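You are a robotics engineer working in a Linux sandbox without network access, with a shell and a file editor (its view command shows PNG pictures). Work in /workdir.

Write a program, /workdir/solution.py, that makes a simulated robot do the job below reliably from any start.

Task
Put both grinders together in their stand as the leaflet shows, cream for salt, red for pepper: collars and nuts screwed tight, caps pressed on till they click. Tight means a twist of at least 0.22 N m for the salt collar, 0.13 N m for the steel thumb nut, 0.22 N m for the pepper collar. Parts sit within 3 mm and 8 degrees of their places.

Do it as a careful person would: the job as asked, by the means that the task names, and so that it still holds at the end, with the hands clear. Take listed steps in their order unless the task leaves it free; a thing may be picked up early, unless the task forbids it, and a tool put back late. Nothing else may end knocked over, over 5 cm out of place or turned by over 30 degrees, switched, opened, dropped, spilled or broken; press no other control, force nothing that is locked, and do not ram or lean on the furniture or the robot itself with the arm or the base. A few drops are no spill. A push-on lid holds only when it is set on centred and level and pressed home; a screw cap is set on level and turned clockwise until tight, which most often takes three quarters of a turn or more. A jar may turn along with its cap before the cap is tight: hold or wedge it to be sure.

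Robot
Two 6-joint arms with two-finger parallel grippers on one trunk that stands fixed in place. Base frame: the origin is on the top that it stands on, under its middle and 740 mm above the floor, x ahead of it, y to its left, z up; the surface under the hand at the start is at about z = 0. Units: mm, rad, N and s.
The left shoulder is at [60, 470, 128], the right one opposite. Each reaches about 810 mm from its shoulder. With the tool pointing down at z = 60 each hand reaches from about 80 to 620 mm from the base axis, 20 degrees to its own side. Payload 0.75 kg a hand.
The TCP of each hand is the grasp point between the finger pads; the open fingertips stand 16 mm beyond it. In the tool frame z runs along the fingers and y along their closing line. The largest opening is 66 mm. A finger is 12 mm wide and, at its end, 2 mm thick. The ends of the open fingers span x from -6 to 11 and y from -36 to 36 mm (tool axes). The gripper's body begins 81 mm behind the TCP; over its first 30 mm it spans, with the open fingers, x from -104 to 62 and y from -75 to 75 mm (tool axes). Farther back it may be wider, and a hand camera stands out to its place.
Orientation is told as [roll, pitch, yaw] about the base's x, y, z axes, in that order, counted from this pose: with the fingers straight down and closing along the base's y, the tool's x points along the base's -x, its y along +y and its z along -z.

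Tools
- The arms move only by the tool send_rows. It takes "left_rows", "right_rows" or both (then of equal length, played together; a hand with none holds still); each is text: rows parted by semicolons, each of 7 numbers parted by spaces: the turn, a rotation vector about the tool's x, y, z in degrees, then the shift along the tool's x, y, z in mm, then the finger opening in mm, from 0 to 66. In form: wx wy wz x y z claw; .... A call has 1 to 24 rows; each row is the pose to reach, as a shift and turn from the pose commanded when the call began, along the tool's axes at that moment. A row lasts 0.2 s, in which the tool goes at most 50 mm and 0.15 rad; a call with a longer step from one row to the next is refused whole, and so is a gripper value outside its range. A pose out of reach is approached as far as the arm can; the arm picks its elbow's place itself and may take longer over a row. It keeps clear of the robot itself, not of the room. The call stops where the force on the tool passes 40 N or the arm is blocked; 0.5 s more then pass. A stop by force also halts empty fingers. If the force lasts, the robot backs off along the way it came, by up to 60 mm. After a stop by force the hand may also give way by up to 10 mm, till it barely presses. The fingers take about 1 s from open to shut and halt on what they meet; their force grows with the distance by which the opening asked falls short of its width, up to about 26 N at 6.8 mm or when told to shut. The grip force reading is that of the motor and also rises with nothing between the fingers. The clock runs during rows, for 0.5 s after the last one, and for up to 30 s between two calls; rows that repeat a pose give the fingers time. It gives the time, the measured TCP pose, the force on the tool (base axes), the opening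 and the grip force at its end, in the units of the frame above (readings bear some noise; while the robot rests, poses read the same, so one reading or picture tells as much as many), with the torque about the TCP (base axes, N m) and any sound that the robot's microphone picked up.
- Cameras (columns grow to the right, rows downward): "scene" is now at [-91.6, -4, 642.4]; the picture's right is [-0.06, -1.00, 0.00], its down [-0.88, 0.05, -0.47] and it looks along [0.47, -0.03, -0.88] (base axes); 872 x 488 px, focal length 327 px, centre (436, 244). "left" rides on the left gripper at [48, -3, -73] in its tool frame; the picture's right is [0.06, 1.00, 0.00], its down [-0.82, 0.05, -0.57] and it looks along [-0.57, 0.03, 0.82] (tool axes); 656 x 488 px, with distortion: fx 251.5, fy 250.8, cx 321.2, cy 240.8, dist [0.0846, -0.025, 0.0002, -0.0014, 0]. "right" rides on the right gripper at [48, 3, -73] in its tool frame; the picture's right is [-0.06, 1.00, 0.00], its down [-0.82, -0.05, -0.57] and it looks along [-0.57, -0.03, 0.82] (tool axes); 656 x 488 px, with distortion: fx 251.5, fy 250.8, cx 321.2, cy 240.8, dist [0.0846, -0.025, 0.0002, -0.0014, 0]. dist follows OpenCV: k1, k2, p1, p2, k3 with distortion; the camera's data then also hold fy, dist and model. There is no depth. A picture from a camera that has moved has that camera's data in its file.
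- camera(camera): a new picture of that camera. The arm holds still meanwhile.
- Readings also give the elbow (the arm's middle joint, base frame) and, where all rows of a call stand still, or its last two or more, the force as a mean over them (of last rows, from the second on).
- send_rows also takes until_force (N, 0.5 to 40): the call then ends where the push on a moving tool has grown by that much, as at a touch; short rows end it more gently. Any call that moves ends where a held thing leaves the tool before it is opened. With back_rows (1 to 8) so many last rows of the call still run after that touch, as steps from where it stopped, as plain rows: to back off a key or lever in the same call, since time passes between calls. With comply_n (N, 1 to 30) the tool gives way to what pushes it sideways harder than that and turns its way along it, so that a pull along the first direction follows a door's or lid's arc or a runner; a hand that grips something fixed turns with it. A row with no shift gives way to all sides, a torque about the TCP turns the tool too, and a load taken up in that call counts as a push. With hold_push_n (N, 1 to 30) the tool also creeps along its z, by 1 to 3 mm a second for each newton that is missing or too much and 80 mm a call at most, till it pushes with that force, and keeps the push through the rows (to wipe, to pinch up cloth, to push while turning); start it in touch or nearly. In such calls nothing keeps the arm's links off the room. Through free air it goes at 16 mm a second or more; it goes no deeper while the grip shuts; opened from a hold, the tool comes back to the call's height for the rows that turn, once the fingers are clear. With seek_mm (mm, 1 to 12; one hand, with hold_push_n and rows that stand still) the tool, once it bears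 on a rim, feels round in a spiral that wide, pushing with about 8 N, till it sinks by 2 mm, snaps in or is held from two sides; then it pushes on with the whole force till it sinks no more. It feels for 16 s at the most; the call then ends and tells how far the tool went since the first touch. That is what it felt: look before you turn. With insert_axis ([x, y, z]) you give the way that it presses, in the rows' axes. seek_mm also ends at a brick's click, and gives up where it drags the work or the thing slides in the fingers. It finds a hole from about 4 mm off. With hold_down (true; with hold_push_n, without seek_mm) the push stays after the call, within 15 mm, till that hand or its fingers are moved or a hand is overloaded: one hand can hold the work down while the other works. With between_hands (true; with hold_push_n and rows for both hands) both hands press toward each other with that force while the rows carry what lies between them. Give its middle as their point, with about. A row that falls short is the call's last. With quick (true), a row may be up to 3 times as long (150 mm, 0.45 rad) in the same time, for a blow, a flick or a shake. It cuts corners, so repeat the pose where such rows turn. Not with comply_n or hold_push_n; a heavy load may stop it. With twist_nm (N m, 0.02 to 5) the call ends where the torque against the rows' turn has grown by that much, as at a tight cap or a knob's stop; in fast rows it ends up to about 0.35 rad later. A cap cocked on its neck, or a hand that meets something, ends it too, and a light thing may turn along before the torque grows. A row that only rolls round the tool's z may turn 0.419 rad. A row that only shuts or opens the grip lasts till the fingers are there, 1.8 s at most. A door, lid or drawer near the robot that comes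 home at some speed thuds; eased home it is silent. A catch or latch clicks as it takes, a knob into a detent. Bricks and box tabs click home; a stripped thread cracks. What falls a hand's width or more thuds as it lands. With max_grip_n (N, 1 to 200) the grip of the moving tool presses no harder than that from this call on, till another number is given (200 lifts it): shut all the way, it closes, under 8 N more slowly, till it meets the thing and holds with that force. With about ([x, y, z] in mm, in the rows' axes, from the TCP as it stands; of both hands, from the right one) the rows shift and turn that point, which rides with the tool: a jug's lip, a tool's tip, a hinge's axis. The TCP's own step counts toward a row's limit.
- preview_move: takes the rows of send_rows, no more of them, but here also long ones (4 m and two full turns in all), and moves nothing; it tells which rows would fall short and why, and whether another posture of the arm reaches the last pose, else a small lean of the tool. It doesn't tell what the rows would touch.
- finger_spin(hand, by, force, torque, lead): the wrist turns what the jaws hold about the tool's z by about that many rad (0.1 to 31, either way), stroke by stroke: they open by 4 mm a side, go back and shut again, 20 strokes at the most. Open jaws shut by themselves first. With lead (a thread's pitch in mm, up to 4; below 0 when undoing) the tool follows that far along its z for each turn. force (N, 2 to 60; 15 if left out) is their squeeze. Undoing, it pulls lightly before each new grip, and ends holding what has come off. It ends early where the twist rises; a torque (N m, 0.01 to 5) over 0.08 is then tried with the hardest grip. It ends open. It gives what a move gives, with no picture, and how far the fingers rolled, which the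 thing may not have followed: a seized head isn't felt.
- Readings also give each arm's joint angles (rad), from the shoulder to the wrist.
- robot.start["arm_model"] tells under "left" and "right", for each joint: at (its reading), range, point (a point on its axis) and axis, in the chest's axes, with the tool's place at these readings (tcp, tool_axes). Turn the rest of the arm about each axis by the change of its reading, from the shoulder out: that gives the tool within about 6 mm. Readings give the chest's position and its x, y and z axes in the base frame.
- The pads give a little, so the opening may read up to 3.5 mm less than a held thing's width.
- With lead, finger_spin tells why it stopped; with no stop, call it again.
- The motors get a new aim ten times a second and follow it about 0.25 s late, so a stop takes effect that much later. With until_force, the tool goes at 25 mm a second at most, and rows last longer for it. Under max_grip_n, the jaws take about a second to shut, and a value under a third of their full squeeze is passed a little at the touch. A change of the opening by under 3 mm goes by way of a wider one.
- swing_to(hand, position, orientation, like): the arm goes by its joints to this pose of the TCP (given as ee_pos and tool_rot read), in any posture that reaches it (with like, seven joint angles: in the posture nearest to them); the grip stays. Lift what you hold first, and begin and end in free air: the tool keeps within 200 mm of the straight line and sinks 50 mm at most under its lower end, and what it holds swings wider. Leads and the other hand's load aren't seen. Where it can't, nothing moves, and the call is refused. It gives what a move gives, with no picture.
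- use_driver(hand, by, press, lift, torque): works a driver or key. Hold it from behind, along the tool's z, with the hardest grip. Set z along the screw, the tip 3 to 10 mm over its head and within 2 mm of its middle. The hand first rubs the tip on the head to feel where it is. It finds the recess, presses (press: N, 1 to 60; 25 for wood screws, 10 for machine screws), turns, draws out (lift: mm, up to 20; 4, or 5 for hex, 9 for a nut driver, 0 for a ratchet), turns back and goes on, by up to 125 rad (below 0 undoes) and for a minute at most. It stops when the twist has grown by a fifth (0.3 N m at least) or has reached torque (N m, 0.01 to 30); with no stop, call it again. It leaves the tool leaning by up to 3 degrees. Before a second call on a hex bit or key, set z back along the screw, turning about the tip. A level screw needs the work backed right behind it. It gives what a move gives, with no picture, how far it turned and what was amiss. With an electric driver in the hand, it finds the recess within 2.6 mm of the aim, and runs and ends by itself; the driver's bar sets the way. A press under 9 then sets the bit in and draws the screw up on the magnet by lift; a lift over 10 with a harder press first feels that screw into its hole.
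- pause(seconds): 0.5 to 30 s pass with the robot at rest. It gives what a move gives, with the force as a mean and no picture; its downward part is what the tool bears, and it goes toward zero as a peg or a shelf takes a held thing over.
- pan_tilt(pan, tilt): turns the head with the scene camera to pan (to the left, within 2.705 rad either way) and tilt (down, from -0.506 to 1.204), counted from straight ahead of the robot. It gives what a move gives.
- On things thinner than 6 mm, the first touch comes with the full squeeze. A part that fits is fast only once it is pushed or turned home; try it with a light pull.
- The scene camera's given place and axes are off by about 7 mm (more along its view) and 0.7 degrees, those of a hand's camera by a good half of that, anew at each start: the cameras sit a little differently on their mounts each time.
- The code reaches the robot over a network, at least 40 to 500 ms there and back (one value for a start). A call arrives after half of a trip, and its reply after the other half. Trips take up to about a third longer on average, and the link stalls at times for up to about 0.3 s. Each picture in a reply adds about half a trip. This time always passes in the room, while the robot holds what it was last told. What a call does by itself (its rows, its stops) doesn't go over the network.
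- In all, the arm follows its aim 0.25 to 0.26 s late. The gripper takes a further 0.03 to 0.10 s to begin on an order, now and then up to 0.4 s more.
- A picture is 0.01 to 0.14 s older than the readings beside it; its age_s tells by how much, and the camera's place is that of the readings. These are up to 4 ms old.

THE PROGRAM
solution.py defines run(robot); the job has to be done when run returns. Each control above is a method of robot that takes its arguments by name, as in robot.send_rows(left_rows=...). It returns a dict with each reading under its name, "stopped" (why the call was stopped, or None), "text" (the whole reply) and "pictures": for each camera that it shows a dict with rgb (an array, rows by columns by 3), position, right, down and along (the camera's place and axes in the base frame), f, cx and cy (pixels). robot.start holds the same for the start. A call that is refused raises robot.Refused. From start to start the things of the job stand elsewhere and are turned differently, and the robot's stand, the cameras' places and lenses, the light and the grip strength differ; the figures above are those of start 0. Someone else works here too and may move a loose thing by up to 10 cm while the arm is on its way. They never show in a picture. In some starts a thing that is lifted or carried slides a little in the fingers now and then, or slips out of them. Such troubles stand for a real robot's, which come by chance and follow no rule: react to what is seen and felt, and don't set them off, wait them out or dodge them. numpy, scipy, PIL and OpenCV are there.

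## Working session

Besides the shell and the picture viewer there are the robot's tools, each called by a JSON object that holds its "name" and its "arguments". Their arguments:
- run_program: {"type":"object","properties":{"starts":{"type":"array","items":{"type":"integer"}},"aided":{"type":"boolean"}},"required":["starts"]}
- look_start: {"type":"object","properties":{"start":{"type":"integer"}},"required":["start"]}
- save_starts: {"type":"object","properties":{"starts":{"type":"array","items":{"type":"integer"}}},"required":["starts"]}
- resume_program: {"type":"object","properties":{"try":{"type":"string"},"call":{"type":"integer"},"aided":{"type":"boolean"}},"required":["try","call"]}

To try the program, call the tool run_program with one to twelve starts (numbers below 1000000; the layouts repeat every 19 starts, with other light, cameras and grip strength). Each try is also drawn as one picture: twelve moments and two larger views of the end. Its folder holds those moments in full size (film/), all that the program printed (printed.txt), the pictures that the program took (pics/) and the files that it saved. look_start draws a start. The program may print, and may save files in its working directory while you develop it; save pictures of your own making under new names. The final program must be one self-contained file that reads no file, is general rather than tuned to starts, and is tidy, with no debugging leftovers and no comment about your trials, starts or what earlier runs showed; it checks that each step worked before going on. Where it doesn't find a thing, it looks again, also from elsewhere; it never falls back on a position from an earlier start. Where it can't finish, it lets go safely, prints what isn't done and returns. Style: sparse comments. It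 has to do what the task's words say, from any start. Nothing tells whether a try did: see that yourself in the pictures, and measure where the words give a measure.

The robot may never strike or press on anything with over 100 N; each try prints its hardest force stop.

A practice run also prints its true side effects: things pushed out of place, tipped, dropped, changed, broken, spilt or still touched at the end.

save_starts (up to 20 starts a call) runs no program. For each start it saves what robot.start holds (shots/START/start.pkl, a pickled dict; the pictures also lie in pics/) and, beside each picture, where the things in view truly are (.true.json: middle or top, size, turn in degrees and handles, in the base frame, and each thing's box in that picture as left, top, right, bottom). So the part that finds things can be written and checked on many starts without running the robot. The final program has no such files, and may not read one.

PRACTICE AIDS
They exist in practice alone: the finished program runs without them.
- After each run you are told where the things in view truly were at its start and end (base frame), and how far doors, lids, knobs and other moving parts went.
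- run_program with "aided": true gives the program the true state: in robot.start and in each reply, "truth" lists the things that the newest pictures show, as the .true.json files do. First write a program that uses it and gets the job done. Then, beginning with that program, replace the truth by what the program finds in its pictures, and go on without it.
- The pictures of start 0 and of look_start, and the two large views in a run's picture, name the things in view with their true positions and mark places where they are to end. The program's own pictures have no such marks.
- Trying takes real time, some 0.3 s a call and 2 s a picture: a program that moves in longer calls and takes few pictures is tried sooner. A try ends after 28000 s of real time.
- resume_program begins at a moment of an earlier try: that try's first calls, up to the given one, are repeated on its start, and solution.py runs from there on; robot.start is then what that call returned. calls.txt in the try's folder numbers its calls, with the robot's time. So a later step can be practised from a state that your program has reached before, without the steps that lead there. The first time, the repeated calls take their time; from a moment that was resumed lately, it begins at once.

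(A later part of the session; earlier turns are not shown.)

```bash
cd /workdir; cat src/b_arm.py; cat dev/tail.py; cat dev/x11.py; cat dev/x6.py
```

```text
class Failed(Exception):
    """A step could not be done."""


def upright(position, yaw=0.):
    return pose(position, turn(Z * yaw) @ DOWN)


def yaw_of(T):
    return float(np.arctan2(-T[1, 0], -T[0, 0]))


class Arm:
    """One arm, moved in true coordinates."""

    JOINTS = [0, 1, 3, 4, 5, 6]
    PLAY = np.array([2, 9, 5, 1.5, 2, 2]) * 1e-3    # a joint trails its command by this much
    SLACK = np.array([3, 4, 1, .7, .7, 5]) * 1e-3     # least move worth turning a joint round for
    GIVE = np.array([2.5, 2.5, 2.5, 10, 10, 0]) * 1e-3   # rad per N m
    # Spread of the errors: joint zeros, bending, tool shift and turn, base shift.
    DOUBT = np.r_[.015, [.03] * 5, .003, .003, .02, .02, [.7] * 3, [.005] * 3, [1.5] * 3]

    def __init__(self, robot, name):
        self.robot, self.name, self.side = robot, name, 1 if name == 'left' else -1
        model, chest = robot.start['arm_model'][name], np.array(robot.start['chest position'])
        self.zero = np.array(model['at'])[self.JOINTS]
        self.limits = np.array(model['range'])[self.JOINTS]
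        self.axes = np.array([axis / norm(axis) for axis in np.array(model['axis'])[self.JOINTS]])
        self.points = np.array(model['point'])[self.JOINTS] + chest
        self.shoulder = self.points[1]
        self.rest = pose(model['tcp'] + chest, Rotation.from_matrix(np.array(model['tool_axes']).T).as_matrix())
        self.given_mount = self.mount = pose(MOUNTS[name][0], Rotation.from_matrix(MOUNTS[name][1]).as_matrix())
        self.error = np.zeros(len(self.DOUBT))
        self.bias = np.zeros(6)
        self.adrift = True
        self.way = np.ones(6)
        self.opening = 66.
        self.held, self.span = None, 0.
        self.clicked = False
        self.read(robot.start)
        self.command = self.q.copy()

    def chain(self, q):
        """Joint axes, points on them and the tool's pose at these joint angles."""
        T, axes, points = np.eye(4), [], []
        for axis, point, angle in zip(self.axes, self.points, q - self.zero):
            axes.append(T[:3, :3] @ axis)
            points.append(apply(T, point))
            R = turn(axis * angle)
            T = T @ pose(point - R @ point, R)
        return np.array(axes), np.array(points), T @ self.rest

    def jacobian(self, q, at):
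        axes, points, _ = self.chain(q)
        return np.r_[np.cross(axes, at - points).T, axes.T]

    def moments(self, q):
        """Rough moment of the arm's weight about each joint, in N m."""
        axes, points, T = self.chain(q)
        masses = np.array([(points[1] + points[2]) / 2, (points[2] + points[4]) / 2, .55 * points[4] + .45 * T[:3, 3]])
        weights = np.array([[0, 0, 0], [8, 7, 9], [0, 7, 9], [0, 0, 9], [0, 0, 9], [0, 0, 0]]) * 1e-3
        return (np.cross(masses - points[:, None], -Z) * axes[:, None] * weights[..., None]).sum((1, 2))

    def true(self, q):
        """Where the tool truly is when the joints read q."""
        e = self.error
        T = self.chain(q + e[:6] + np.r_[0, e[6:10], 0] * self.moments(q))[2]
        return shifted(T @ pose(e[10:13], turn(e[13:16])), e[16:])

    def joints(self, reading):
        q = self.angles.copy()
        for _ in range(3):
            T = self.chain(q)[2]
            q += np.linalg.solve(self.jacobian(q, T[:3, 3]), gap(reading, T))
        return q

    def solve(self, goal, q, free=np.ones(6, bool), rounds=2):
        """Joint readings for this tool pose; with joints kept still, it leans about the fingertips or the held part's foot."""
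        q, weights = q.copy(), np.array([1, 1, 1, 10, 10, 10])
        tips = pose((2, 0, TIP) if self.held is None else self.held.at)
        for _ in range(rounds):
            T = self.true(q) @ tips
            J = self.jacobian(q, T[:3, 3])[:, free]
            q[free] += np.clip(np.linalg.lstsq(J * weights[:, None], gap(goal @ tips, T) * weights, rcond=None)[0], -.5, .5)
        return q

    def read(self, reply):
        self.angles = np.array(reply[self.name + '_joint angles'])[self.JOINTS]
        R = Rotation.from_euler('xyz', reply[self.name + '_tool_rot']).as_matrix() @ DOWN
        self.q = self.joints(pose(reply[self.name + '_ee_pos'], R))
        self.width = reply[self.name + '_grip_width']
        self.force = np.array(reply[self.name + '_ft_force'])
        self.twist = -R[:, 2] @ reply[self.name + '_torque']
        self.torque = np.array(reply[self.name + '_torque'])  # D
        self.stopped = reply.get('stopped') or ''
        self.clicked |= bool(re.search('heard:.*(snap|click)', reply.get('text', '')))

    def call(self, control, **arguments):
        try:
            self.read(control(**arguments))
        except self.robot.Refused as why:
            self.adrift = True
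            raise Failed(f'a move of the {self.name} arm was refused: {why}')

    @property
    def T(self):
        return self.true(self.q)

    @property
    def lost(self):
        """Whether the held part has left the fingers."""
        return self.held is not None and self.width < self.span - 4

    def look(self):
        view = View(self.robot.camera(camera=self.name)['pictures'][self.name])
        self.q = view.q = self.joints(view.given @ inverse(self.given_mount))
        view.arm = self
        view.mask_fingers(self.mount, self.width)
        view.T = self.T @ self.mount
        return view

    def lag(self, q, way):
        return self.GIVE * self.moments(q) * [0, 1, 1, 1, 0, 0] - self.PLAY * way + self.bias

    def send(self, commands, **options):
        """Plays joint commands as rows; tells whether they ran to their end."""
        for first in range(0, len(commands), 24):
            origin, rows = inverse(self.chain(self.command)[2]), []
            for self.command in commands[first:first + 24]:
                step = origin @ self.chain(self.command)[2]
                rows.append(' '.join(f'{v:.4f}' for v in (*np.degrees(turn_of(step[:3, :3])), *step[:3, 3], self.opening)))
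            if not self.play(rows, **options):
                return False
        return True

    def play(self, rows, **options):
        self.call(self.robot.send_rows, **{self.name + '_rows': '; '.join(rows)}, **options)
        stopped = self.stopped
        trace(self, 'send', len(rows), stopped)  # D
        if stopped: note('STOP', stopped[:90], 'F', self.force, 'T', self.torque * 100)  # D
        if self.lost:
            self.adrift = True
            raise Failed(f'the {self.held.kind} slipped out of the fingers')
        if stopped:
            self.relax()
            self.stopped = stopped
            if not options:
                raise Failed(f'the {self.name} arm was stopped')
        return not stopped

    def go(self, *goals, step=34., free=None, **options):
        """Moves along straight lines through these poses, leading each joint by its play."""
        T, q, path = self.T, self.q, []
        for goal in goals:
            way = gap(goal, T)
            n = int(np.ceil(max(norm(way[:3]) / step, norm(way[3:]) / .115, 1e-6)))
            shares = list(np.arange(1, n + 1) / n)
            moving = np.ones(6, bool) if free is None else np.isin(np.arange(6), free)
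            if goal is goals[-1]:
                if norm(way[:3]) > 8 * n:
                    shares[-1:] = 1 - .4 / n, 1 - .12 / n, 1
                if free is None:
                    moving[:2] = abs(self.solve(goal, q) - q)[:2] > self.SLACK[:2]
            for share in shares:
                q = self.solve(moved(T, share * way), q, moving)
                path.append(q)
            T = goal
        before = stands = self.q
        command, commands = self.command, []
        rest = np.clip(self.q - self.command - self.lag(self.q, self.way), -.008, .008)
        for q in path:
            onward = (q - stands) * self.way > 0
            turns = abs(q - stands) > np.where(onward, 3e-4, self.SLACK)
            rest *= np.where(turns, onward * np.exp(-abs(q - stands) / .15), 1)
            self.way = np.where(turns, np.sign(q - stands), self.way)
            stands = np.where(turns, q, stands)
            last, command = command, np.where(turns, q - self.lag(q, self.way) - rest, command)
            jump = gap(self.chain(command)[2], self.chain(last)[2])
            commands += list(np.linspace(last, command, 2 + int(max(norm(jump[:3]) / 46, norm(jump[3:]) / .14)))[1:])
        arrived = self.send(commands, **options)
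        note('  go', gap(self.T, goals[-1]) * [1, 1, 1, 57, 57, 57], 'dq', (self.q - stands) * 1e3, 'F', self.force, len(commands))  # D
        if arrived:
            self.bias += .15 * np.clip(self.q - stands, -.008, .008) * (abs(stands - before) > .06)
        return arrived

    def swing(self, goal, lead=1, near=None):
        """Goes by the joints, to a posture near the present or the given one; this also tells the exact command again."""
        q = self.solve(goal, self.q if near is None else near, rounds=10)
        self.way = lead * np.sign(q - self.q)
        self.command, self.adrift = q - self.lag(q, self.way), False
        T = self.chain(self.command)[2]
        self.call(self.robot.swing_to, hand=self.name, position=T[:3, 3].tolist(), like=np.insert(self.command, 2, 0).tolist(),
                  orientation=Rotation.from_matrix(T[:3, :3] @ DOWN).as_euler('xyz').tolist())
        trace(self, 'swing', 0, None)  # D

    def roll(self, angle, step, **options):
        """Turns about the tool's z alone, clockwise from above; tells whether the twist stopped it."""
        n = int(np.clip(np.ceil(abs(angle) / step), 1, 24))
        sense = np.sign(self.axes[5] @ self.rest[:3, 2]) * np.sign(angle)
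        self.command, self.way[5] = self.command + np.eye(6)[5] * sense * abs(angle), sense
        self.play([f'0 0 {np.degrees(angle) * (i + 1) / n:.3f} 0 0 0 {self.opening:.1f}' for i in range(n)], **options)
        return 'torque grew' in self.stopped

    def wind(self, angle, step, enough, limit):
        """Tightens by up to this angle; tells whether the twist reached the limit or stays over what is enough."""
        if self.roll(angle, step, twist_nm=limit):
            return True
        twists = [self.twist]
        while len(twists) < 4 and np.mean(twists) > enough - .07:
            self.send([self.command])
            twists.append(self.twist)
        note('   twists', np.array(twists) * 100)  # D
        return np.mean(twists) > enough

    def bear(self, push, rounds, aside=0.):
        """Pushes down on what the tool touches."""
        for _ in range(rounds):
            lacking = np.clip(Z * push + X * aside - self.force, -14, 14)
            if norm(lacking) < 1 + .08 * push:
                break
            torques = -self.jacobian(self.q, apply(self.T, Z * TIP))[:3].T @ lacking * 1e-3
            before, self.way = self.way, np.where(abs(torques) > .7, np.sign(torques), self.way)
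            step = self.GIVE * torques + .7 * self.PLAY * (self.way - before)
            self.send([self.command + share * step for share in (.5, 1)])
            note('  bear', self.force, 'for', push, apply(self.T, Z * TIP))  # D

    def back_off(self, distance):
        self.go(shifted(self.T, -distance * self.T[:3, 2]))

    def relax(self):
        """Takes the load off and learns the command again."""
        self.swing(self.T, 0)

    def take(self, part):
        self.held, self.span = part.carried(inverse(self.T)), self.width

    def grip(self, opening):
        self.opening = float(np.clip(opening, 0, 66))
        self.send([self.command])

    def loosen(self, room):
        """Lets go of the held part, leaving the fingers free on both sides."""
        self.relax()
        if not self.opening:
            self.held, shut = None, self.width
            self.grip(shut + room)
            if self.width < self.opening - 2.5:
                note('wedged', self.width, self.opening)  # D
                self.grip((shut + self.width) / 2)
                self.back_off(6)
                self.grip(shut + room)

    def home(self, level):
        return np.array([190, 240 * self.side, level])

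    def tucked(self, goal):
        """Whether the elbow stays near the robot at this pose; the room beside it is not in view."""
        elbow = self.chain(self.solve(goal, self.q, rounds=8))[1][2]
        return self.side * (elbow - self.shoulder)[1] < 140

    def bearing(self, point):
        """Direction from the shoulder to the point, as a yaw."""
        x, y, _ = point - self.shoulder
        return float(np.arctan2(y, x))

    def reaches(self, *goals):
        if not all(map(self.tucked, goals)):
            return False
        origin, rows, q = inverse(self.chain(self.command)[2]), [], self.q
        for goal in goals:
            q = self.solve(goal, q, rounds=8)
            if norm(gap(goal, self.true(q))[:3]) > 1 or (q < self.limits[:, 0] + .03).any() or (q > self.limits[:, 1] - .03).any():
                return False
            step = origin @ self.chain(q)[2]
            rows.append(' '.join(f'{v:.3f}' for v in (*np.degrees(turn_of(step[:3, :3])), *step[:3, 3], self.opening)))
        text = self.robot.preview_move(**{self.name + '_rows': '; '.join(rows)})['text']
        if 'fall short' in text: note('preview', goals[-1][:3, 3], yaw_of(goals[-1]), text[28:200])  # D
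        return 'fall short' not in text


def calibrate(arms, views, marks):
    """Fits the arms' errors and the landmarks' places to the views; returns each sighting's arm, mark and miss."""
    n = len(Arm.DOUBT)
    first = np.array([mark.at[:2] for mark in marks]).ravel()
    prior = 1 / np.r_[np.tile(Arm.DOUBT, len(arms)), [12.] * len(first)] ** 2
    for reach, depth in ((36, 14), (8, 3), (3, 1.5), (2, 1)):
        sightings = []
        for view in views:
            for i, mark in enumerate(marks):
                middle = mark.point(mark.height / 2)
                if norm(middle - view.eye) < 340 and view.shows(view.project(middle)):
                    seen, score, information = sight([view], mark, reach, depth, [m for m in marks if m is not mark])
                    if score > .4:
                        R, ray = view.T[:3, :3], (middle - view.eye) / norm(middle - view.eye)
                        spread = np.linalg.inv(information + 1e-3 * np.eye(3)) + .04 * np.eye(3) + 2 * np.outer(ray, ray)
                        sightings.append((view, i, apply(inverse(view.T), seen.point(mark.height / 2)), R.T @ np.linalg.inv(spread) @ R))
        for scale in (100, 30, 10, 5, 3, 3)[0 if depth > 3 else 2:]:
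            state = np.r_[np.concatenate([arm.error for arm in arms]), np.array([mark.at[:2] for mark in marks]).ravel() - first]
            H, b, misses = np.diag(prior), -prior * state, []
            for view, i, local, weight in sightings:
                arm, point, R = view.arm, apply(view.T, local), view.T[:3, :3]
                tool, J, k = view.T @ inverse(arm.mount), arm.jacobian(view.q, point)[:3], arms.index(arm) * n
                A = np.zeros((3, len(prior)))
                A[:, k:k + n] = np.c_[J, J[:, 1:5] * arm.moments(view.q)[1:5], tool[:3, :3],
                                      np.cross(tool[:3, :3].T, point - tool[:3, 3]).T, np.eye(3)]
                A[:2, len(arms) * n + 2 * i:][:, :2] = -np.eye(2)
                miss, W = marks[i].point(marks[i].height / 2) - point, R @ weight @ R.T
                misses.append(np.sqrt(miss @ W @ miss))
                W = W / (1 + (misses[-1] / scale) ** 2)
                H, b = H + A.T @ W @ A, b + A.T @ W @ miss
            step = np.linalg.solve(H, b)
            for k, arm in enumerate(arms):
                arm.error = arm.error + step[k * n:k * n + n]
            for mark, shift in zip(marks, step[len(arms) * n:].reshape(-1, 2)):
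                mark.at[:2] += shift
            for view in views:
                view.T = view.arm.true(view.q) @ view.arm.mount
    return [(view.arm, marks[i], miss) for (view, i, _, _), miss in zip(sightings, misses)]


# ---- practice harness ----
import pickle as _pk, time as _tm, glob as _gl, os as _os
np.set_printoptions(precision=1,suppress=True,linewidth=200,floatmode='fixed')
_S=dict(t=0.,n=0)
def _f(x):
    if isinstance(x,(float,np.floating)): return f'{x:.2f}'
    if isinstance(x,np.ndarray) and x.size==3 and abs(norm(x)-1)<1e-6: return 'ax'+str(np.degrees(x[:2]))
    return str(x)
def note(*a):
    with open('notes.txt','a') as f: f.write(f"{_S['t']:.0f} "+' '.join(map(_f,a))+'\n')
def snap(view,bodies,tag,others=()):
    _S['n']+=1; _os.makedirs('snap',exist_ok=True); name=f"snap/{_S['t']:06.1f}_{_S['n']%100:02d}_{view.arm.name[0] if hasattr(view,'arm') else 's'}_{tag}"
    d={k:v for k,v in view.__dict__.items() if k not in('image','flow','mask','arm')}
    if hasattr(view,'arm'): d['mount']=view.arm.mount
    _pk.dump(dict(view=d,mask=cv2.imencode('.png',view.mask)[1],bodies=[(b.kind,b.hue,b.at,b.axis) for b in bodies],others=[(b.kind,b.hue,b.at,b.axis) for b in others]),open(name+'.pkl','wb'))
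def trace(arm,what,n,stopped):
    with open('trace.txt','a') as f: f.write(' '.join([f"{_S['t']:.2f}",arm.name,what,str(n),str(int(bool(stopped)))]+[f'{v:.5f}' for v in (*arm.command,*arm.q,*arm.way,*arm.force,*arm.torque,arm.width)])+'\n')
class _Proxy:
    def __init__(s,r): s._r=r; s.start=r.start; s.Refused=r.Refused
    def __getattr__(s,k):
        f=getattr(s._r,k)
        def g(**kw):
            r=f(**kw)
            if 'time' in r: _S['t']=r['time']
            _S['last']=r
            snd=[l for l in r.get('text','').split('\n') if 'sound' in l or 'hear' in l]
            if snd: note('SOUND',snd)
            return r
        return g
class _P(_pk.Pickler):
    def persistent_id(s,o):
        if isinstance(o,_Proxy): return 'robot'
        if isinstance(o,type) and globals().get(o.__name__) is o and o.__name__ in('Lab','Job','Grinder','Arm','Body','View'): return o.__name__
class _U(_pk.Unpickler):
    def persistent_load(s,k): return _S['robot'] if k=='robot' else globals()[k]
def checkpoint(job,tag):
    with open(f"ck_{_S['t']:.1f}_{tag}.pkl",'wb') as f: _P(f).dump(job)
    note('CK',tag)
def resumed(robot):
    _S['robot']=r=_Proxy(robot); _S['t']=robot.start.get('time',-1)
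    if _S['t']==0: return r,None
    C=[_U(open(f,'rb')).load() for f in _gl.glob('/workdir/runs/0*/ck_*.pkl') if abs(float(f.split('/ck_')[1].split('_')[0])-_S['t'])<.11]
    job=min(C,key=lambda j:sum(norm(g.arm.angles-np.array(robot.start[g.arm.name+'_joint angles'])[Arm.JOINTS]) for g in j.grinders))
    for g in job.grinders:
        for k,v in dict(pending=None,hint=None,posture=None,levels=[]).items(): g.__dict__.setdefault(k,v)
        for k,v in dict(clicked=False,span=0.,shoulder=g.arm.points[1]).items(): g.arm.__dict__.setdefault(k,v)
        g.arm.read(robot.start)
    for g in job.grinders:
        for b in job.bodies()+list(g.blank.values())+[g.arm.held]*(g.arm.held is not None): b.__init__(b.kind,b.hue,b.at,b.axis)
    return r,job
class Lab(Job):
    def insert(self,g,kind):
        what=self.plot.pop((g.name,kind),None)
        if what is not None:
            note('LAB believed stand shifted',what)
            for each in self.grinders: each.shift(np.array(what,float))
        super().insert(g,kind)
def run(robot):
    robot,job=resumed(robot)
    try:
        if job is None:
            job=Lab(robot); job.survey(); job.grinders[1].arm.grip(66); checkpoint(job,'survey')
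            k=int(abs(robot.start['left_ee_pos'][0]*10)+abs(robot.start['right_ee_pos'][1]*10))%8
            job.plot=[{('salt','jar'):(-70,20)},{('pepper','seal'):(75,-25)},{('salt','cone'):(60,30)},{('pepper','cap'):(-60,-20)},{},{},{},{}][k]
        for i,kind in enumerate(ORDER):
            for g in job.grinders:
                if len(g.stack)==i: job.mount(g,kind); checkpoint(job,g.name+kind)
    except Failed as e: print('Stopped:',e); job.withdraw()
    for g in job.grinders: print(g.name,ORDER[len(g.stack):])
def run(robot):
    robot,job=resumed(robot)
    try:
        if job is None:
            job=Job(robot); job.survey(); job.grinders[1].arm.grip(66); checkpoint(job,'survey')
        for i,kind in enumerate(ORDER):
            for g in job.grinders:
                if len(g.stack)==i: job.mount(g,kind); checkpoint(job,g.name+kind)
    except Failed as e: print('Stopped:',e); job.withdraw()
    for g in job.grinders: print(g.name,ORDER[len(g.stack):])
```

```bash
cd /workdir; cat src/a_vision.py
```

```text
"""Assembles the salt and the pepper grinder in their stand, in the leaflet's order.

Every part is a body of revolution, so it is found and measured by fitting its outline to the
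hand cameras' pictures. The same fits calibrate the arms, whose readings are some degrees off.
Units: mm, rad, N. Poses are 4 x 4 matrices in the base frame.
"""
import re

import cv2
import numpy as np
from scipy.optimize import linear_sum_assignment
from scipy.spatial.transform import Rotation

cv2.setNumThreads(1)
X, Y, Z = np.eye(3)
DOWN = np.diag([-1., 1, -1])
norm = np.linalg.norm

# Edge circles (radius, height) and solid tubes (inner radius, outer radius, bottom, top).
SHAPES = {
    'plate': ([], [(0, 85, 0, 12)]),
    'well': ([(32.9, 12), (32.8, 29.5), (26.9, 28), (26.9, 12.3)], [(27, 32.8, 12, 29.5)]),
    'jar': ([(26, .8), (26, 59.5), (16.8, 77.8), (14.7, 77.8)], [(0, 26, 0, 59.5), (0, 16.8, 59.5, 78)]),
    'seal': ([(24.4, 3.5), (18.1, 3.3)], [(18.1, 24.4, 0, 3.5)]),
    'collar': ([(25.3, 0), (25.4, 16.2), (20.5, 20.5), (16.3, 20.3), (2.7, 58)],
               [(0, 25.35, 0, 16.2), (16.3, 20.5, 16.2, 20.4), (0, 2.85, 16.2, 60)]),
    'spring': ([(5.6, 1), (5.6, 9), (4.1, 9.5)], [(4.1, 5.7, 0, 9.6)]),
    'ring': ([(14.9, 0), (15, 12.6), (9.1, 12.2)], [(9.1, 15, 0, 12.6)]),
    'cone': ([(8.6, 13.4), (3.8, 13.2)], [(3.8, 8.6, 7, 13.4)]),
    'head': ([(25.35, 0), (24.7, 30.4), (16.3, 34), (14.2, 34), (3.2, 29.8)],
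             [(3.2, 25.35, 0, 30), (14.2, 16.3, 30, 34)]),
    'washer': ([(8.9, .2), (8.9, 3.8), (3.7, .2), (3.7, 3.8)], [(3.7, 8.9, 0, 3.9)]),
    'nut': ([(10.5, .5), (10.4, 10.1), (3.15, 10.2)], [(3.15, 10.3, 0, 10.2)]),
    'cap': ([(20.4, 0), (20.5, 19.7)], [(0, 20.5, 0, 19.7), (0, 18.7, 19.7, 22.3)]),
}
# Hues as log(red / green), log(blue / green), and how far they may stray.
HUES = {'cream': (.08, -.17, .3), 'red': (1., -.15, .5), 'orange': (.8, -.8, .45), 'grey': (.02, 0, .3),
        'wood': (.42, -.4, .33), 'salt': (.2, -.07, .3), 'pepper': (.08, -.1, .35)}

# Given place and axes of each hand's camera in its tool frame.
MOUNTS = {'left': ([48, -3, -73], [[.058, -.8167, -.5742], [.9983, .0475, .0334], [0, -.5751, .8181]]),
          'right': ([48, 3, -72.3], [[-.0608, -.8166, -.574], [.9981, -.0498, -.0349], [0, -.575, .8181]])}
# Corners of a finger in the tool frame, y counted from half the opening; the first two are its tip.
FINGER = np.array([[8.16, .23, 17.52], [-1.79, -.14, 16.47], [-24.4, 6.24, -44.53], [-26, 8, -56], [0, 60, -70],
                   [28, 60, -42], [28, 22, -42], [17.95, 24.97, -34.6]])
# Outer corners of the gripper's body.
PALM = np.array([[62, 0, -65]] + [[x, y * side, -80] for x, y in ((30, 70), (-20, 70), (-60, 22), (-104, 22)) for side in (-1, 1)])
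TIP = 17.


def turn(vector):
    return cv2.Rodrigues(np.asarray(vector, float))[0]


def turn_of(R):
    return Rotation.from_matrix(R).as_rotvec()


def onto(a, b):
    """The shortest turn from one direction to another."""
    normal = np.cross(a, b)
    return turn(normal * np.arctan2(norm(normal), a @ b) / max(norm(normal), 1e-9))


def pose(position=(0, 0, 0), R=np.eye(3)):
    T = np.eye(4)
    T[:3, :3], T[:3, 3] = R, position
    return T


def inverse(T):
    return pose(-T[:3, :3].T @ T[:3, 3], T[:3, :3].T)


def apply(T, points):
    return points @ T[:3, :3].T + T[:3, 3]


def gap(T, origin):
    """Shift and turn, in base axes, that lead from origin to T."""
    return np.r_[T[:3, 3] - origin[:3, 3], turn_of(T[:3, :3] @ origin[:3, :3].T)]


def moved(T, step):
    return pose(T[:3, 3] + step[:3], turn(step[3:]) @ T[:3, :3])


def shifted(T, shift):
    return pose(T[:3, 3] + shift, T[:3, :3])


def grid(*axes):
    return np.stack(np.meshgrid(*axes, indexing='ij'), -1).reshape(-1, len(axes)).astype(float)


def span(reach, step):
    n = int(round(reach / step))
    return np.arange(-n, n + 1) * step


class Body:
    """A part: the middle of its foot and its axis."""

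    def __init__(self, kind, hue, at=(0, 0, 0), axis=Z):
        self.kind, self.hue, self.at, self.axis = kind, hue, np.array(at, float), np.array(axis, float)
        self.circles, self.tubes = SHAPES[kind]
        self.radius = max(tube[1] for tube in self.tubes)
        self.height = max(tube[3] for tube in self.tubes)

    def copy(self, at=None, axis=None):
        return Body(self.kind, self.hue, self.at if at is None else at, self.axis if axis is None else axis)

    def carried(self, T):
        return self.copy(apply(T, self.at), T[:3, :3] @ self.axis)

    def point(self, height):
        return self.at + height * self.axis

    def spokes(self, angles):
        u = np.cross(self.axis, X if abs(self.axis[0]) < .9 else Y)
        u /= norm(u)
        return np.outer(np.cos(angles), u) + np.outer(np.sin(angles), np.cross(self.axis, u))


def hidden(points, eye, bodies):
    """Which points a body screens from the eye."""
    out = np.zeros(len(points), bool)
    rays = eye - points
    for body in bodies:
        rel = points - body.at
        z, dz = rel @ body.axis, rays @ body.axis
        dz = np.where(abs(dz) < 1e-6, 1e-6, dz)
        r, dr = rel - np.outer(z, body.axis), rays - np.outer(dz, body.axis)
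        a, b, c = (dr * dr).sum(1) + 1e-9, (r * dr).sum(1), (r * r).sum(1)
        for inner, outer, bottom, top in body.tubes:
            ta, tb = (bottom + .4 - z) / dz, (top - .4 - z) / dz
            t0, t1 = np.maximum(np.minimum(ta, tb), 0), np.minimum(np.maximum(ta, tb), 1)
            near, first, last = ((a * t + 2 * b) * t + c for t in (np.clip(-b / a, t0, t1), t0, t1))
            out |= (t1 > t0) & (near < (outer - .4) ** 2) & (np.maximum(first, last) > (inner and inner + .4) ** 2)
    return out


class View:
    """A picture with the pose of its camera."""

    def __init__(self, picture):
        self.given = pose(picture['position'],
                          Rotation.from_matrix(np.c_[picture['right'], picture['down'], picture['along']]).as_matrix())
        self.T = self.given
        self.focal = np.array([picture['f'], picture.get('fy', picture['f'])])
        self.centre = np.array([picture['cx'], picture['cy']])
        self.lens = picture.get('dist', np.zeros(5))[:4]
        self.image = cv2.GaussianBlur(picture['rgb'], (0, 0), .6)
        self.mask = np.ones(self.image.shape[:2], np.uint8)
        self.mask[5:-5, 5:-5] = 0
        soft = cv2.GaussianBlur(picture['rgb'].astype(np.float32), (0, 0), 1.1)
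        gx, gy = cv2.Sobel(soft, -1, 1, 0, scale=1 / 8), cv2.Sobel(soft, -1, 0, 1, scale=1 / 8)
        xx, yy, xy = (gx * gx).sum(2), (gy * gy).sum(2), (gx * gy).sum(2)
        self.grain = max(float(np.sqrt(np.median(xx + yy))), .6)
        # Direction of the edges as a doubled angle, its length saturating with contrast.
        self.flow = (np.dstack([xx - yy, 2 * xy]) / (xx + yy + (4 * self.grain) ** 2)[..., None] * 127 + 128).astype(np.uint8)

    @property
    def eye(self):
        return self.T[:3, 3]

    def pixels(self, local):
        z = np.maximum(local[..., 2], 1)
        x, y = local[..., 0] / z, local[..., 1] / z
        k1, k2, p1, p2 = self.lens
        rr = np.minimum(x * x + y * y, 2.8)
        bulge = 1 + rr * (k1 + rr * k2)
        return np.stack([x * bulge + 2 * p1 * x * y + p2 * (rr + 2 * x * x),
                         y * bulge + 2 * p2 * x * y + p1 * (rr + 2 * y * y)], -1) * self.focal + self.centre

    def project(self, points):
        return self.pixels((points - self.eye) @ self.T[:3, :3])

    def shows(self, uv):
        uv = np.clip(uv, 0, np.array(self.mask.shape[::-1]) - 1).astype(int)
        return self.mask[uv[..., 1], uv[..., 0]] == 0

    def sample(self, uv, image=None):
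        """Values at a two-dimensional array of pixels."""
        image = self.image if image is None else image
        return cv2.remap(image, uv.astype(np.float32), None, cv2.INTER_LINEAR, borderMode=cv2.BORDER_REPLICATE).astype(np.float32)

    def mask_fingers(self, mount, opening):
        cover = np.zeros_like(self.mask)
        for side in (-1, 1):
            corners = (FINGER + Y * opening / 2) * [1, side, 1]
            rim = np.concatenate([np.linspace(a, b, 8) for a, b in zip(corners, np.roll(corners, -1, 0))])
            cv2.fillPoly(cover, [self.pixels(apply(inverse(mount), rim)).round().astype(np.int32)], 1)
        self.mask |= cv2.dilate(cover, np.ones((7, 7), np.uint8))
        self.mask[380:] = 1

    def outline(self, bodies, others=(), pitch=3., clip=True):
        """Visible edge points of the bodies and the edges' directions there."""
        points, tangents = [], []
        for body in bodies:
            sight = self.eye - body.point(body.height / 2)
            density = self.focal[0] / norm(sight) / pitch
            for radius, height in body.circles:
                n = int(np.clip(2 * np.pi * radius * density, 8, 240 / pitch))
                spokes = body.spokes(np.arange(n) * 2 * np.pi / n)
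                points.append(body.point(height) + radius * spokes)
                tangents.append(np.cross(body.axis, spokes))
            aside = sight - (sight @ body.axis) * body.axis
            far = norm(aside)
            for _, radius, bottom, top in body.tubes:
                n = min(int((top - bottom - 2) * density * far / norm(sight)), 20)
                if far > 1.3 * radius and n > 1:
                    for side in (-1, 1):
                        spoke = turn(body.axis * side * np.arccos(radius / far)) @ aside / far
                        points.append(body.at + radius * spoke + np.outer(np.linspace(bottom + 1, top - 1, n), body.axis))
                        tangents.append(np.tile(body.axis, (n, 1)))
        points, tangents = np.concatenate(points), np.concatenate(tangents)
        keep = ~hidden(points, self.eye, [*bodies, *others])
        if clip:
            keep &= self.shows(self.project(points))
        return points[keep], tangents[keep]

    def normals(self, points, tangents):
        uv = self.project(points)
        along = self.project(points + .05 * tangents) - uv
        along /= norm(along, axis=1)[:, None] + 1e-9
        return uv, along, along[:, ::-1] * [1, -1]

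    def agreement(self, points, tangents, shifts):
        """For each shift of the points: how well the picture's edges follow them, and how many show."""
        if not len(points):
            return np.zeros((2, len(shifts)))
        nx, ny = self.normals(points, tangents)[2].T
        R = self.T[:3, :3]
        uv = self.pixels(((points - self.eye) @ R).astype(np.float32) + (shifts @ R).astype(np.float32)[:, None])
        flow, seen = (self.sample(uv, self.flow) - 127.5) / 127, self.shows(uv)
        return np.array([((flow[..., 0] * (nx * nx - ny * ny) + flow[..., 1] * 2 * nx * ny) * seen).sum(1), seen.sum(1)])

    def edges(self, points, tangents, reach):
        """Pixels from each point to the edge beside it, that edge's weight, and pixels per mm."""
        uv, along, across = self.normals(points, tangents)
        steps = np.arange(-reach - 1.5, reach + 1.6, .5)
        line = uv[:, None] + steps[:, None] * across[:, None]
        profile = sum(self.sample(line + k * along[:, None]) for k in (-1.2, 0, 1.2)) / 3
        slope, steps = norm(profile[:, 4:] - profile[:, :-4], axis=2) / 2, steps[2:-2]
        peaks = (slope[:, 1:-1] >= slope[:, :-2]) & (slope[:, 1:-1] > slope[:, 2:])
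        k = np.argmax(peaks * np.sqrt(slope[:, 1:-1]) * np.exp(-(steps[1:-1] / reach) ** 2), 1) + 1
        a, b, c = (slope[np.arange(len(k)), k + i] for i in (-1, 0, 1))
        offset = steps[k] + np.clip(.25 * (a - c) / np.minimum(a - 2 * b + c, -1e-6), -.5, .5)
        rate = np.stack([((self.project(points + .05 * e) - uv) * across).sum(1) / .05 for e in (X, Y, Z)], 1)
        return offset, np.clip(b / self.grain / 6 - .2, 0, 1) * peaks.any(1), rate

    def colour(self, body):
        """Median colour of the body's widest upper face, or None where it is out of sight."""
        inner, outer, _, top = max(body.tubes, key=lambda tube: tube[1])
        inner = max([inner] + [tube[1] for tube in body.tubes if tube[3] > top and tube[1] < outer - 3])
        spokes = body.spokes(np.arange(24) * np.pi / 12)
        uv = self.project(body.point(top) + (inner + outer) / 2 * spokes)
        uv = uv[self.shows(uv)]
        return np.median(self.sample(uv[None])[0], 0) + 4 if len(uv) > 3 else None


def off_colour(views, body):
    """0 where the body shows its own hue, growing with the difference."""
    colours = [c for c in (view.colour(body) for view in views) if c is not None]
    if not colours:
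        return 1.
    r, g, b = np.median(colours, 0)
    red, blue, slack = HUES[body.hue]
    return max(np.hypot(np.log(r / g) - red, np.log(b / g) - blue) / slack - 1, 0)


def match(views, bodies, shifts, others=(), pitch=4.):
    """Score, up to 1, of the bodies at each of these shifts."""
    total = sum(view.agreement(*view.outline(bodies, others, pitch, clip=False), shifts) for view in views)
    return total[0] / (np.maximum(total[1], .6 * total[1].max()) + 8)


def fit(views, bodies, spread, lean=1e-4, others=(), reaches=(3, 2, 2, 1.5, 1.5), start=np.zeros(3)):
    """Moves the bodies as one onto the pictures' edges, starting from the shift `start`.

    spread (mm, three values or a covariance) and lean (rad) tell how far they may be off.
    Returns the new bodies, the share of their outline that was found, and the information on the shift.
    """
    prior = np.eye(6) / lean ** 2
    prior[:3, :3] = np.linalg.inv(spread) if np.ndim(spread) == 2 else np.diag(1. / np.square(spread))
    pivot = bodies[0].point(bodies[0].height / 2)
    state, found, H = np.r_[start, 0, 0, 0.], 0., np.zeros((6, 6))

    def placed():
        T = moved(pose(pivot), state) @ pose(-pivot)
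        return [body.carried(T) for body in bodies]

    for reach in reaches:
        rows = []
        for view in views:
            points, tangents = view.outline(placed(), others)
            if len(points):
                offset, weight, rate = view.edges(points, tangents, reach)
                rows.append(np.c_[offset, weight, rate, np.cross(points - pivot - state[:3], rate)])
        if not rows:
            return bodies, 0., H[:3, :3]
        rows = np.concatenate(rows)
        offset, weight, A, step = rows[:, 0], rows[:, 1], rows[:, 2:], np.zeros(6)
        for _ in range(3):
            w = weight / (1 + ((offset - A @ step) / (reach / 3)) ** 2)
            H = A.T @ (A * w[:, None])
            step = np.linalg.solve(H + prior, A.T @ (w * offset) - prior @ state)
        state = state + step
        found = (weight * np.exp(-.5 * ((offset - A @ step) / .7) ** 2)).sum() / (len(rows) + 6)
    return placed(), found, H[:3, :3]


def sight(views, body, reach, depth=0., others=()):
    """Looks for the body within reach of where it is thought to be; returns it, its score and information."""
    step = float(np.clip(reach / 10, 1, 2))
    shifts = grid(span(reach, step), span(reach, step), [-depth, 0, depth] if depth > 3 else [0])
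    start = shifts[np.argmax(match(views, [body], shifts, others))]
    (body,), score, information = fit(views, [body], (reach, reach, max(depth, .2)), others=others, start=start)
    return body, score - off_colour(views, body), information


def askew(views, body, others=()):
    """The best fit near this place of a body that may lie tilted, and its score."""
    options, shifts = [], grid(span(4, 1), span(4, 1), span(6, 1))
    for tilt in grid(span(.45, .15), span(.45, .15), [0]):
        tipped = body.copy(axis=turn(tilt) @ Z)
        scores = match(views, [tipped], shifts, others)
        options.append((scores.max(), tipped.copy(body.at + shifts[scores.argmax()])))
    (body,), score, _ = fit(views, [max(options, key=lambda option: option[0])[1]], (2, 2, 2), .1, others)
    return body, score - off_colour(views, body)


def locate(view, bodies, reach, depth, others=()):
    """How far the bodies stand from where they are thought to be, and how well they show."""
    step, fits = 1.5 if depth else .7, []
    shifts = grid(span(reach, step), span(reach, step), span(depth, step))
    scores = match([view], bodies, shifts, others) - .03 * ((shifts / (reach, reach, depth or 1)) ** 2).sum(1)
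    for _ in range(5 if depth else 1):
        start = shifts[scores.argmax()]
        scores[norm(shifts - start, axis=1) < 2.5] = -1
        fits.append(fit([view], bodies, (reach / 2, reach / 2, .3 + depth / 2), others=others, start=start, reaches=(2, 2, 1.5, 1.5)))
    seen, found, _ = max(fits, key=lambda item: item[1])
    return seen[0].at - bodies[0].at, found


def search(views, body, low, high, levels, others=(), count=4):
    """The likeliest places of the body within a rectangle, best first, as (score, body)."""
    step = 1.5 if body.radius < 12 else 2.5
    shifts = grid(span(21, step), span(21, step), [0])
    peaks = []
    for at in grid(*(np.arange(a + 20, b + 20, 42) for a, b in zip(low, high)), levels):
        near = [view for view in views if view.shows(view.project(at + grid([-20, 20], [-20, 20], [0]))).any()]
        if near:
            scores = match(near, [body.copy(at)], shifts, pitch=5)
            peak = body.copy(at + shifts[scores.argmax()])
            if all(norm((peak.at - other.at)[:2]) > .8 * (body.radius + other.radius) for other in others):
                peaks.append((scores.max() - off_colour(near, peak), peak))
    found = []
    for _, peak in sorted(peaks, key=lambda item: -item[0]):
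        if all(norm((peak.at - other.at)[:2]) > body.radius for _, other in found):
            (peak,), score, _ = fit(views, [peak], (3, 3, 8), others=others)
            found.append((score - off_colour(views, peak), peak))
            if len(found) == count:
                break
    return sorted(found, key=lambda item: -item[0])


def find_mount(view, mount, opening):
    """The camera's true pose in the tool frame, from the edges of the fingers in its picture."""
    points, tangents, dark = [], [], []
    for side in (-1, 1):
        corners = (FINGER + Y * opening / 2) * [1, side, 1]
        for a, b, shares in ((0, 1, np.linspace(.2, .8, 8)), (1, 2, np.linspace(.05, .9, 30)), (0, 7, np.linspace(.05, .85, 20))):
            edge = corners[b] - corners[a]
            points += [corners[a] + share * edge for share in shares]
            tangents += [edge / norm(edge)] * len(shares)
            dark += [side if b == 7 else -side] * len(shares)
    points, tangents = np.array(points), np.array(tangents)
    view.T = mount
    light, across = np.log(view.image.sum(2, dtype=np.float32) + 30), 1.5 * view.normals(points, tangents)[2]
    shifts = grid(span(9, .75), span(9, .75), span(10.5, .75))
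    uv = view.project(points - shifts[:, None])
    contrast = (view.sample(uv + across, light) - view.sample(uv - across, light)) * dark
    state = np.r_[shifts[np.clip(contrast, -.3, .3).mean(1).argmax()], 0, 0, 0]
    prior = np.diag([1 / 3 ** 2] * 3 + [1 / .004 ** 2] * 3)
    for reach in (3, 2, 2, 1.5, 1.5):
        view.T = moved(mount, state)
        offset, weight, rate = view.edges(points, tangents, reach)
        A = -np.c_[rate, np.cross(points - view.eye, rate)]
        w = 4 * weight / (1 + (4 * offset / reach) ** 2)
        state = state + np.linalg.solve(A.T @ (A * w[:, None]) + prior, A.T @ (w * offset) - prior @ state)
    return moved(mount, state), np.mean((abs(offset) < .8) & (weight > .3))


def identify(views, bodies, low, high, levels, others=(), least=.3):
    """Searches for several bodies at once, so that each place goes to the one that fits it best."""
    places, table = [], {}
    for i, body in enumerate(bodies):
        for score, found in search(views, body, low, high, levels, others):
            j = next((j for j, place in enumerate(places) if norm((place.at - found.at)[:2]) < .8 * (place.radius + found.radius)), len(places))
            if j == len(places):
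                places.append(found)
            if score > table.get((i, j), (least,))[0]:
                table[i, j] = score, found
    gains = np.zeros((len(bodies), len(places)))
    for key, (score, _) in table.items():
        gains[key] = score - least
    chosen = dict(zip(*linear_sum_assignment(gains, maximize=True)))
    return [table.get((i, chosen.get(i)), (0, None)) for i in range(len(bodies))]
```

```bash
cd /workdir; grep -E "MISHAP|LAB|find stand|hangs|set down|bad grip|wedged" runs/024_start*/notes.txt | cut -c1-220
```

```text
runs/024_start56/notes.txt:181 LAB believed stand shifted (75, -25)
runs/024_start56/notes.txt:192 find stand [array([189.0,  34.4,  75.6]), array([190.9, -71.6,   7.2])] was [array([263.9,   9.5,  74.0]), array([266.5, -93.5,  12.0])]
runs/024_start56/notes.txt:1001 set down [ 249.0 -344.2    3.9] [ 249.3 -344.6    4.0] yaw 1.41 0
runs/024_start56/notes.txt:1440 MISHAP the nut does not get tight
runs/024_start56/notes.txt:1675 MISHAP the nut does not get tight
runs/024_start56/notes.txt:1910 MISHAP the nut does not get tight
runs/024_start56/notes.txt:2294 MISHAP the nut does not get tight
runs/024_start56/notes.txt:2538 MISHAP the nut does not get tight
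runs/024_start58/notes.txt:992 hangs [0.2 0.7 2.2] 0.57 [ -1.6   1.6 135.0] [-0.1 -0.8 -2.2]
runs/024_start58/notes.txt:1000 hangs [-0.5 -0.0  2.2] 0.61 [ -2.0   0.4 135.0] [ 0.4  0.2 -1.5]
runs/024_start58/notes.txt:1012 hangs [-0.4 -0.2  0.4] 0.60 [ -1.5   0.3 134.6] [ 0.0  0.2 -1.6]
runs/024_start58/notes.txt:1024 hangs [-0.1  0.5  1.1] 0.59 [ -1.3   1.3 135.8] [ 0.1 -0.6 -2.0]
runs/024_start58/notes.txt:1032 hangs [-0.7  0.3  1.3] 0.62 [ -2.1   0.7 135.9] [-0.3  0.4 -2.1]
runs/024_start58/notes.txt:1042 hangs [-0.5  1.8  0.1] 0.59 [ -2.2   1.8 134.0] [ 0.0 -0.7 -2.3]
runs/024_start58/notes.txt:1054 hangs [-0.8  0.4  1.7] 0.56 [ -3.0   1.3 134.7] [ 0.5 -3.9 -0.1]
runs/024_start58/notes.txt:1063 hangs [ 0.1 -0.1  1.6] 0.58 [ -1.1   2.4 135.0] [ 0.6  0.3 -1.2]
runs/024_start58/notes.txt:1075 hangs [0.4 0.3 2.8] 0.58 [ -1.0   0.5 134.5] [-0.7 -0.2 -1.3]
runs/024_start58/notes.txt:1086 hangs [-1.6  0.7  0.3] 0.60 [ -2.6   1.4 134.7] [-0.1 -0.3 -1.9]
runs/024_start58/notes.txt:1094 hangs [-0.1  0.5  0.9] 0.60 [ -0.7   0.5 135.0] [ 0.6 -0.4 -0.9]
runs/024_start58/notes.txt:1101 hangs [-0.2  0.7  2.5] 0.58 [ -2.2  -0.5 137.9] [ 0.5 -1.9 -0.7]
runs/024_start58/notes.txt:1110 hangs [-0.2 -0.1  2.5] 0.55 [  1.0   0.6 134.8] [-1.4 -0.6 -1.3]
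runs/024_start58/notes.txt:1115 MISHAP the nut does not go on
runs/024_start58/notes.txt:1127 set down [251.0 316.3   6.5] [250.4 316.5   4.0] yaw -0.00 0
runs/024_start58/notes.txt:1143 MISHAP the nut slipped out of the fingers
runs/024_start58/notes.txt:1584 MISHAP the nut does not get tight
runs/024_start58/notes.txt:1990 MISHAP the nut does not get tight
runs/024_start58/notes.txt:2434 MISHAP the nut does not get tight
runs/024_start58/notes.txt:2824 MISHAP the nut does not get tight
runs/024_start59/notes.txt:559 LAB believed stand shifted (60, 30)
runs/024_start59/notes.txt:571 find stand [array([221.8,  26.4,  77.5]), array([191.8, -71.7,  79.3])] was [array([282.1,  56.7,  78.0]), array([251.4, -41.6,  78.0])]
runs/024_start59/notes.txt:760 hangs [-0.2 -0.2  0.7] 0.57 [  0.2  -1.1 135.5] [ 0.5 -0.1 -2.0]
runs/024_start59/notes.txt:1035 set down [ 255.3 -352.8    5.0] [ 254.7 -353.3    4.0] yaw 1.37 0
runs/024_start60/notes.txt:1068 set down [ 240.5 -355.5    4.8] [ 240.4 -355.2    4.0] yaw 1.49 0
runs/024_start62/notes.txt:450 MISHAP the ring slipped out of the fingers
runs/024_start62/notes.txt:479 MISHAP the ring cannot be found within reach
runs/024_start62/notes.txt:502 MISHAP the ring cannot be found within reach
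runs/024_start62/notes.txt:531 MISHAP the ring cannot be found within reach
runs/024_start62/notes.txt:555 MISHAP the ring cannot be found within reach
runs/024_start62/notes.txt:577 MISHAP the ring cannot be found within reach
runs/024_start63/notes.txt:1123 set down [ 226.1 -193.8    5.8] [ 225.9 -194.0    4.0] yaw 1.42 0
runs/024_start65/notes.txt:1171 set down [ 236.8 -349.2    4.4] [ 238.1 -349.7    4.0] yaw 1.51 0
runs/024_start66/notes.txt:95 LAB believed stand shifted (-70, 20)
runs/024_start66/notes.txt:106 find stand [array([211.9,  50.3,  -0.2]), array([209.0, -53.6,  -0.3])] was [array([141.9,  70.2,   0.0]), array([139.1, -33.8,   0.0])]
runs/024_start66/notes.txt:979 set down [ 252.7 -356.6    3.6] [ 252.4 -356.2    4.0] yaw 1.39 0
runs/024_start69/notes.txt:197 MISHAP the jar does not go on
runs/024_start69/notes.txt:205 set down [ 245.3 -358.2    4.8] [ 245.3 -357.8    4.0] yaw 0.00 0
runs/024_start69/notes.txt:271 LAB believed stand shifted (75, -25)
runs/024_start69/notes.txt:282 find stand [array([147.7,  28.8,  75.1]), array([177.7, -70.0,   8.7])] was [array([222.9,   4.7,  74.0]), array([252.8, -93.4,  12.0])]
runs/024_start69/notes.txt:802 hangs [-0.9  1.5  0.5] 0.65 [ -0.4   2.1 136.3] [-0.7 -0.1 -2.4]
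runs/024_start69/notes.txt:810 hangs [-0.1  0.1  0.2] 0.65 [  1.0   2.4 135.1] [ 0.9 -1.1 -1.7]
runs/024_start69/notes.txt:1082 set down [ 242.4 -354.4    4.5] [ 245.3 -357.8    4.0] yaw 1.44 0
runs/024_start71/notes.txt:442 LAB believed stand shifted (60, 30)
runs/024_start71/notes.txt:453 find stand [array([205.7,  26.9,  80.3]), array([219.4, -74.6,  79.0])] was [array([266.3,  57.5,  78.0]), array([279.1, -44.8,  78.0])]
runs/024_start71/notes.txt:852 set down [ 250.0 -358.0    3.7] [ 250.2 -357.6    4.0] yaw 1.40 0
runs/024_start72/notes.txt:911 set down [ 250.2 -357.6    2.8] [ 249.3 -357.5    4.0] yaw 1.41 0
runs/024_start74/notes.txt:693 bad grip 0.00 [-0.4  4.5  2.0]
runs/024_start74/notes.txt:696 MISHAP the nut was not gripped well
runs/024_start74/notes.txt:706 bad grip 0.00 [-0.1  3.1  0.5]
runs/024_start74/notes.txt:708 MISHAP the nut was not gripped well
runs/024_start74/notes.txt:735 hangs [ 0.1 -0.2  0.0] 0.64 [ -0.1  -1.7 139.8] [ 1.1 -2.1  0.3]
runs/024_start74/notes.txt:742 hangs [ 0.1 -0.2 -0.0] 0.65 [  0.1  -0.6 136.6] [ 0.3 -1.6 -1.2]
runs/024_start74/notes.txt:748 hangs [ 0.0 -0.0 -0.0] 0.62 [ -1.4   2.0 130.0] [ 0.7 -2.2 -0.1]
runs/024_start74/notes.txt:755 hangs [-0.2  0.1 -0.1] 0.61 [ -1.9   3.2 129.7] [ 1.5 -3.2  0.1]
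runs/024_start74/notes.txt:1026 bad grip 0.00 [ 0.1  9.2 14.0]
runs/024_start74/notes.txt:1029 MISHAP the nut was not gripped well
runs/024_start74/notes.txt:1037 bad grip 0.00 [ 1.7 24.6  6.6]
runs/024_start74/notes.txt:1040 MISHAP the nut was not gripped well
runs/024_start74/notes.txt:1049 bad grip 0.00 [ 0.6 34.9  5.0]
runs/024_start74/notes.txt:1052 MISHAP the nut was not gripped well
runs/024_start74/notes.txt:1062 bad grip 0.00 [-3.3 26.8 21.9]
runs/024_start74/notes.txt:1066 MISHAP the nut was not gripped well
runs/024_start74/notes.txt:1075 bad grip 0.00 [ 2.6 34.1  2.5]
runs/024_start74/notes.txt:1078 MISHAP the nut was not gripped well
runs/024_start74/notes.txt:1089 bad grip 0.00 [-1.9 22.7 20.1]
runs/024_start74/notes.txt:1092 MISHAP the nut was not gripped well
```

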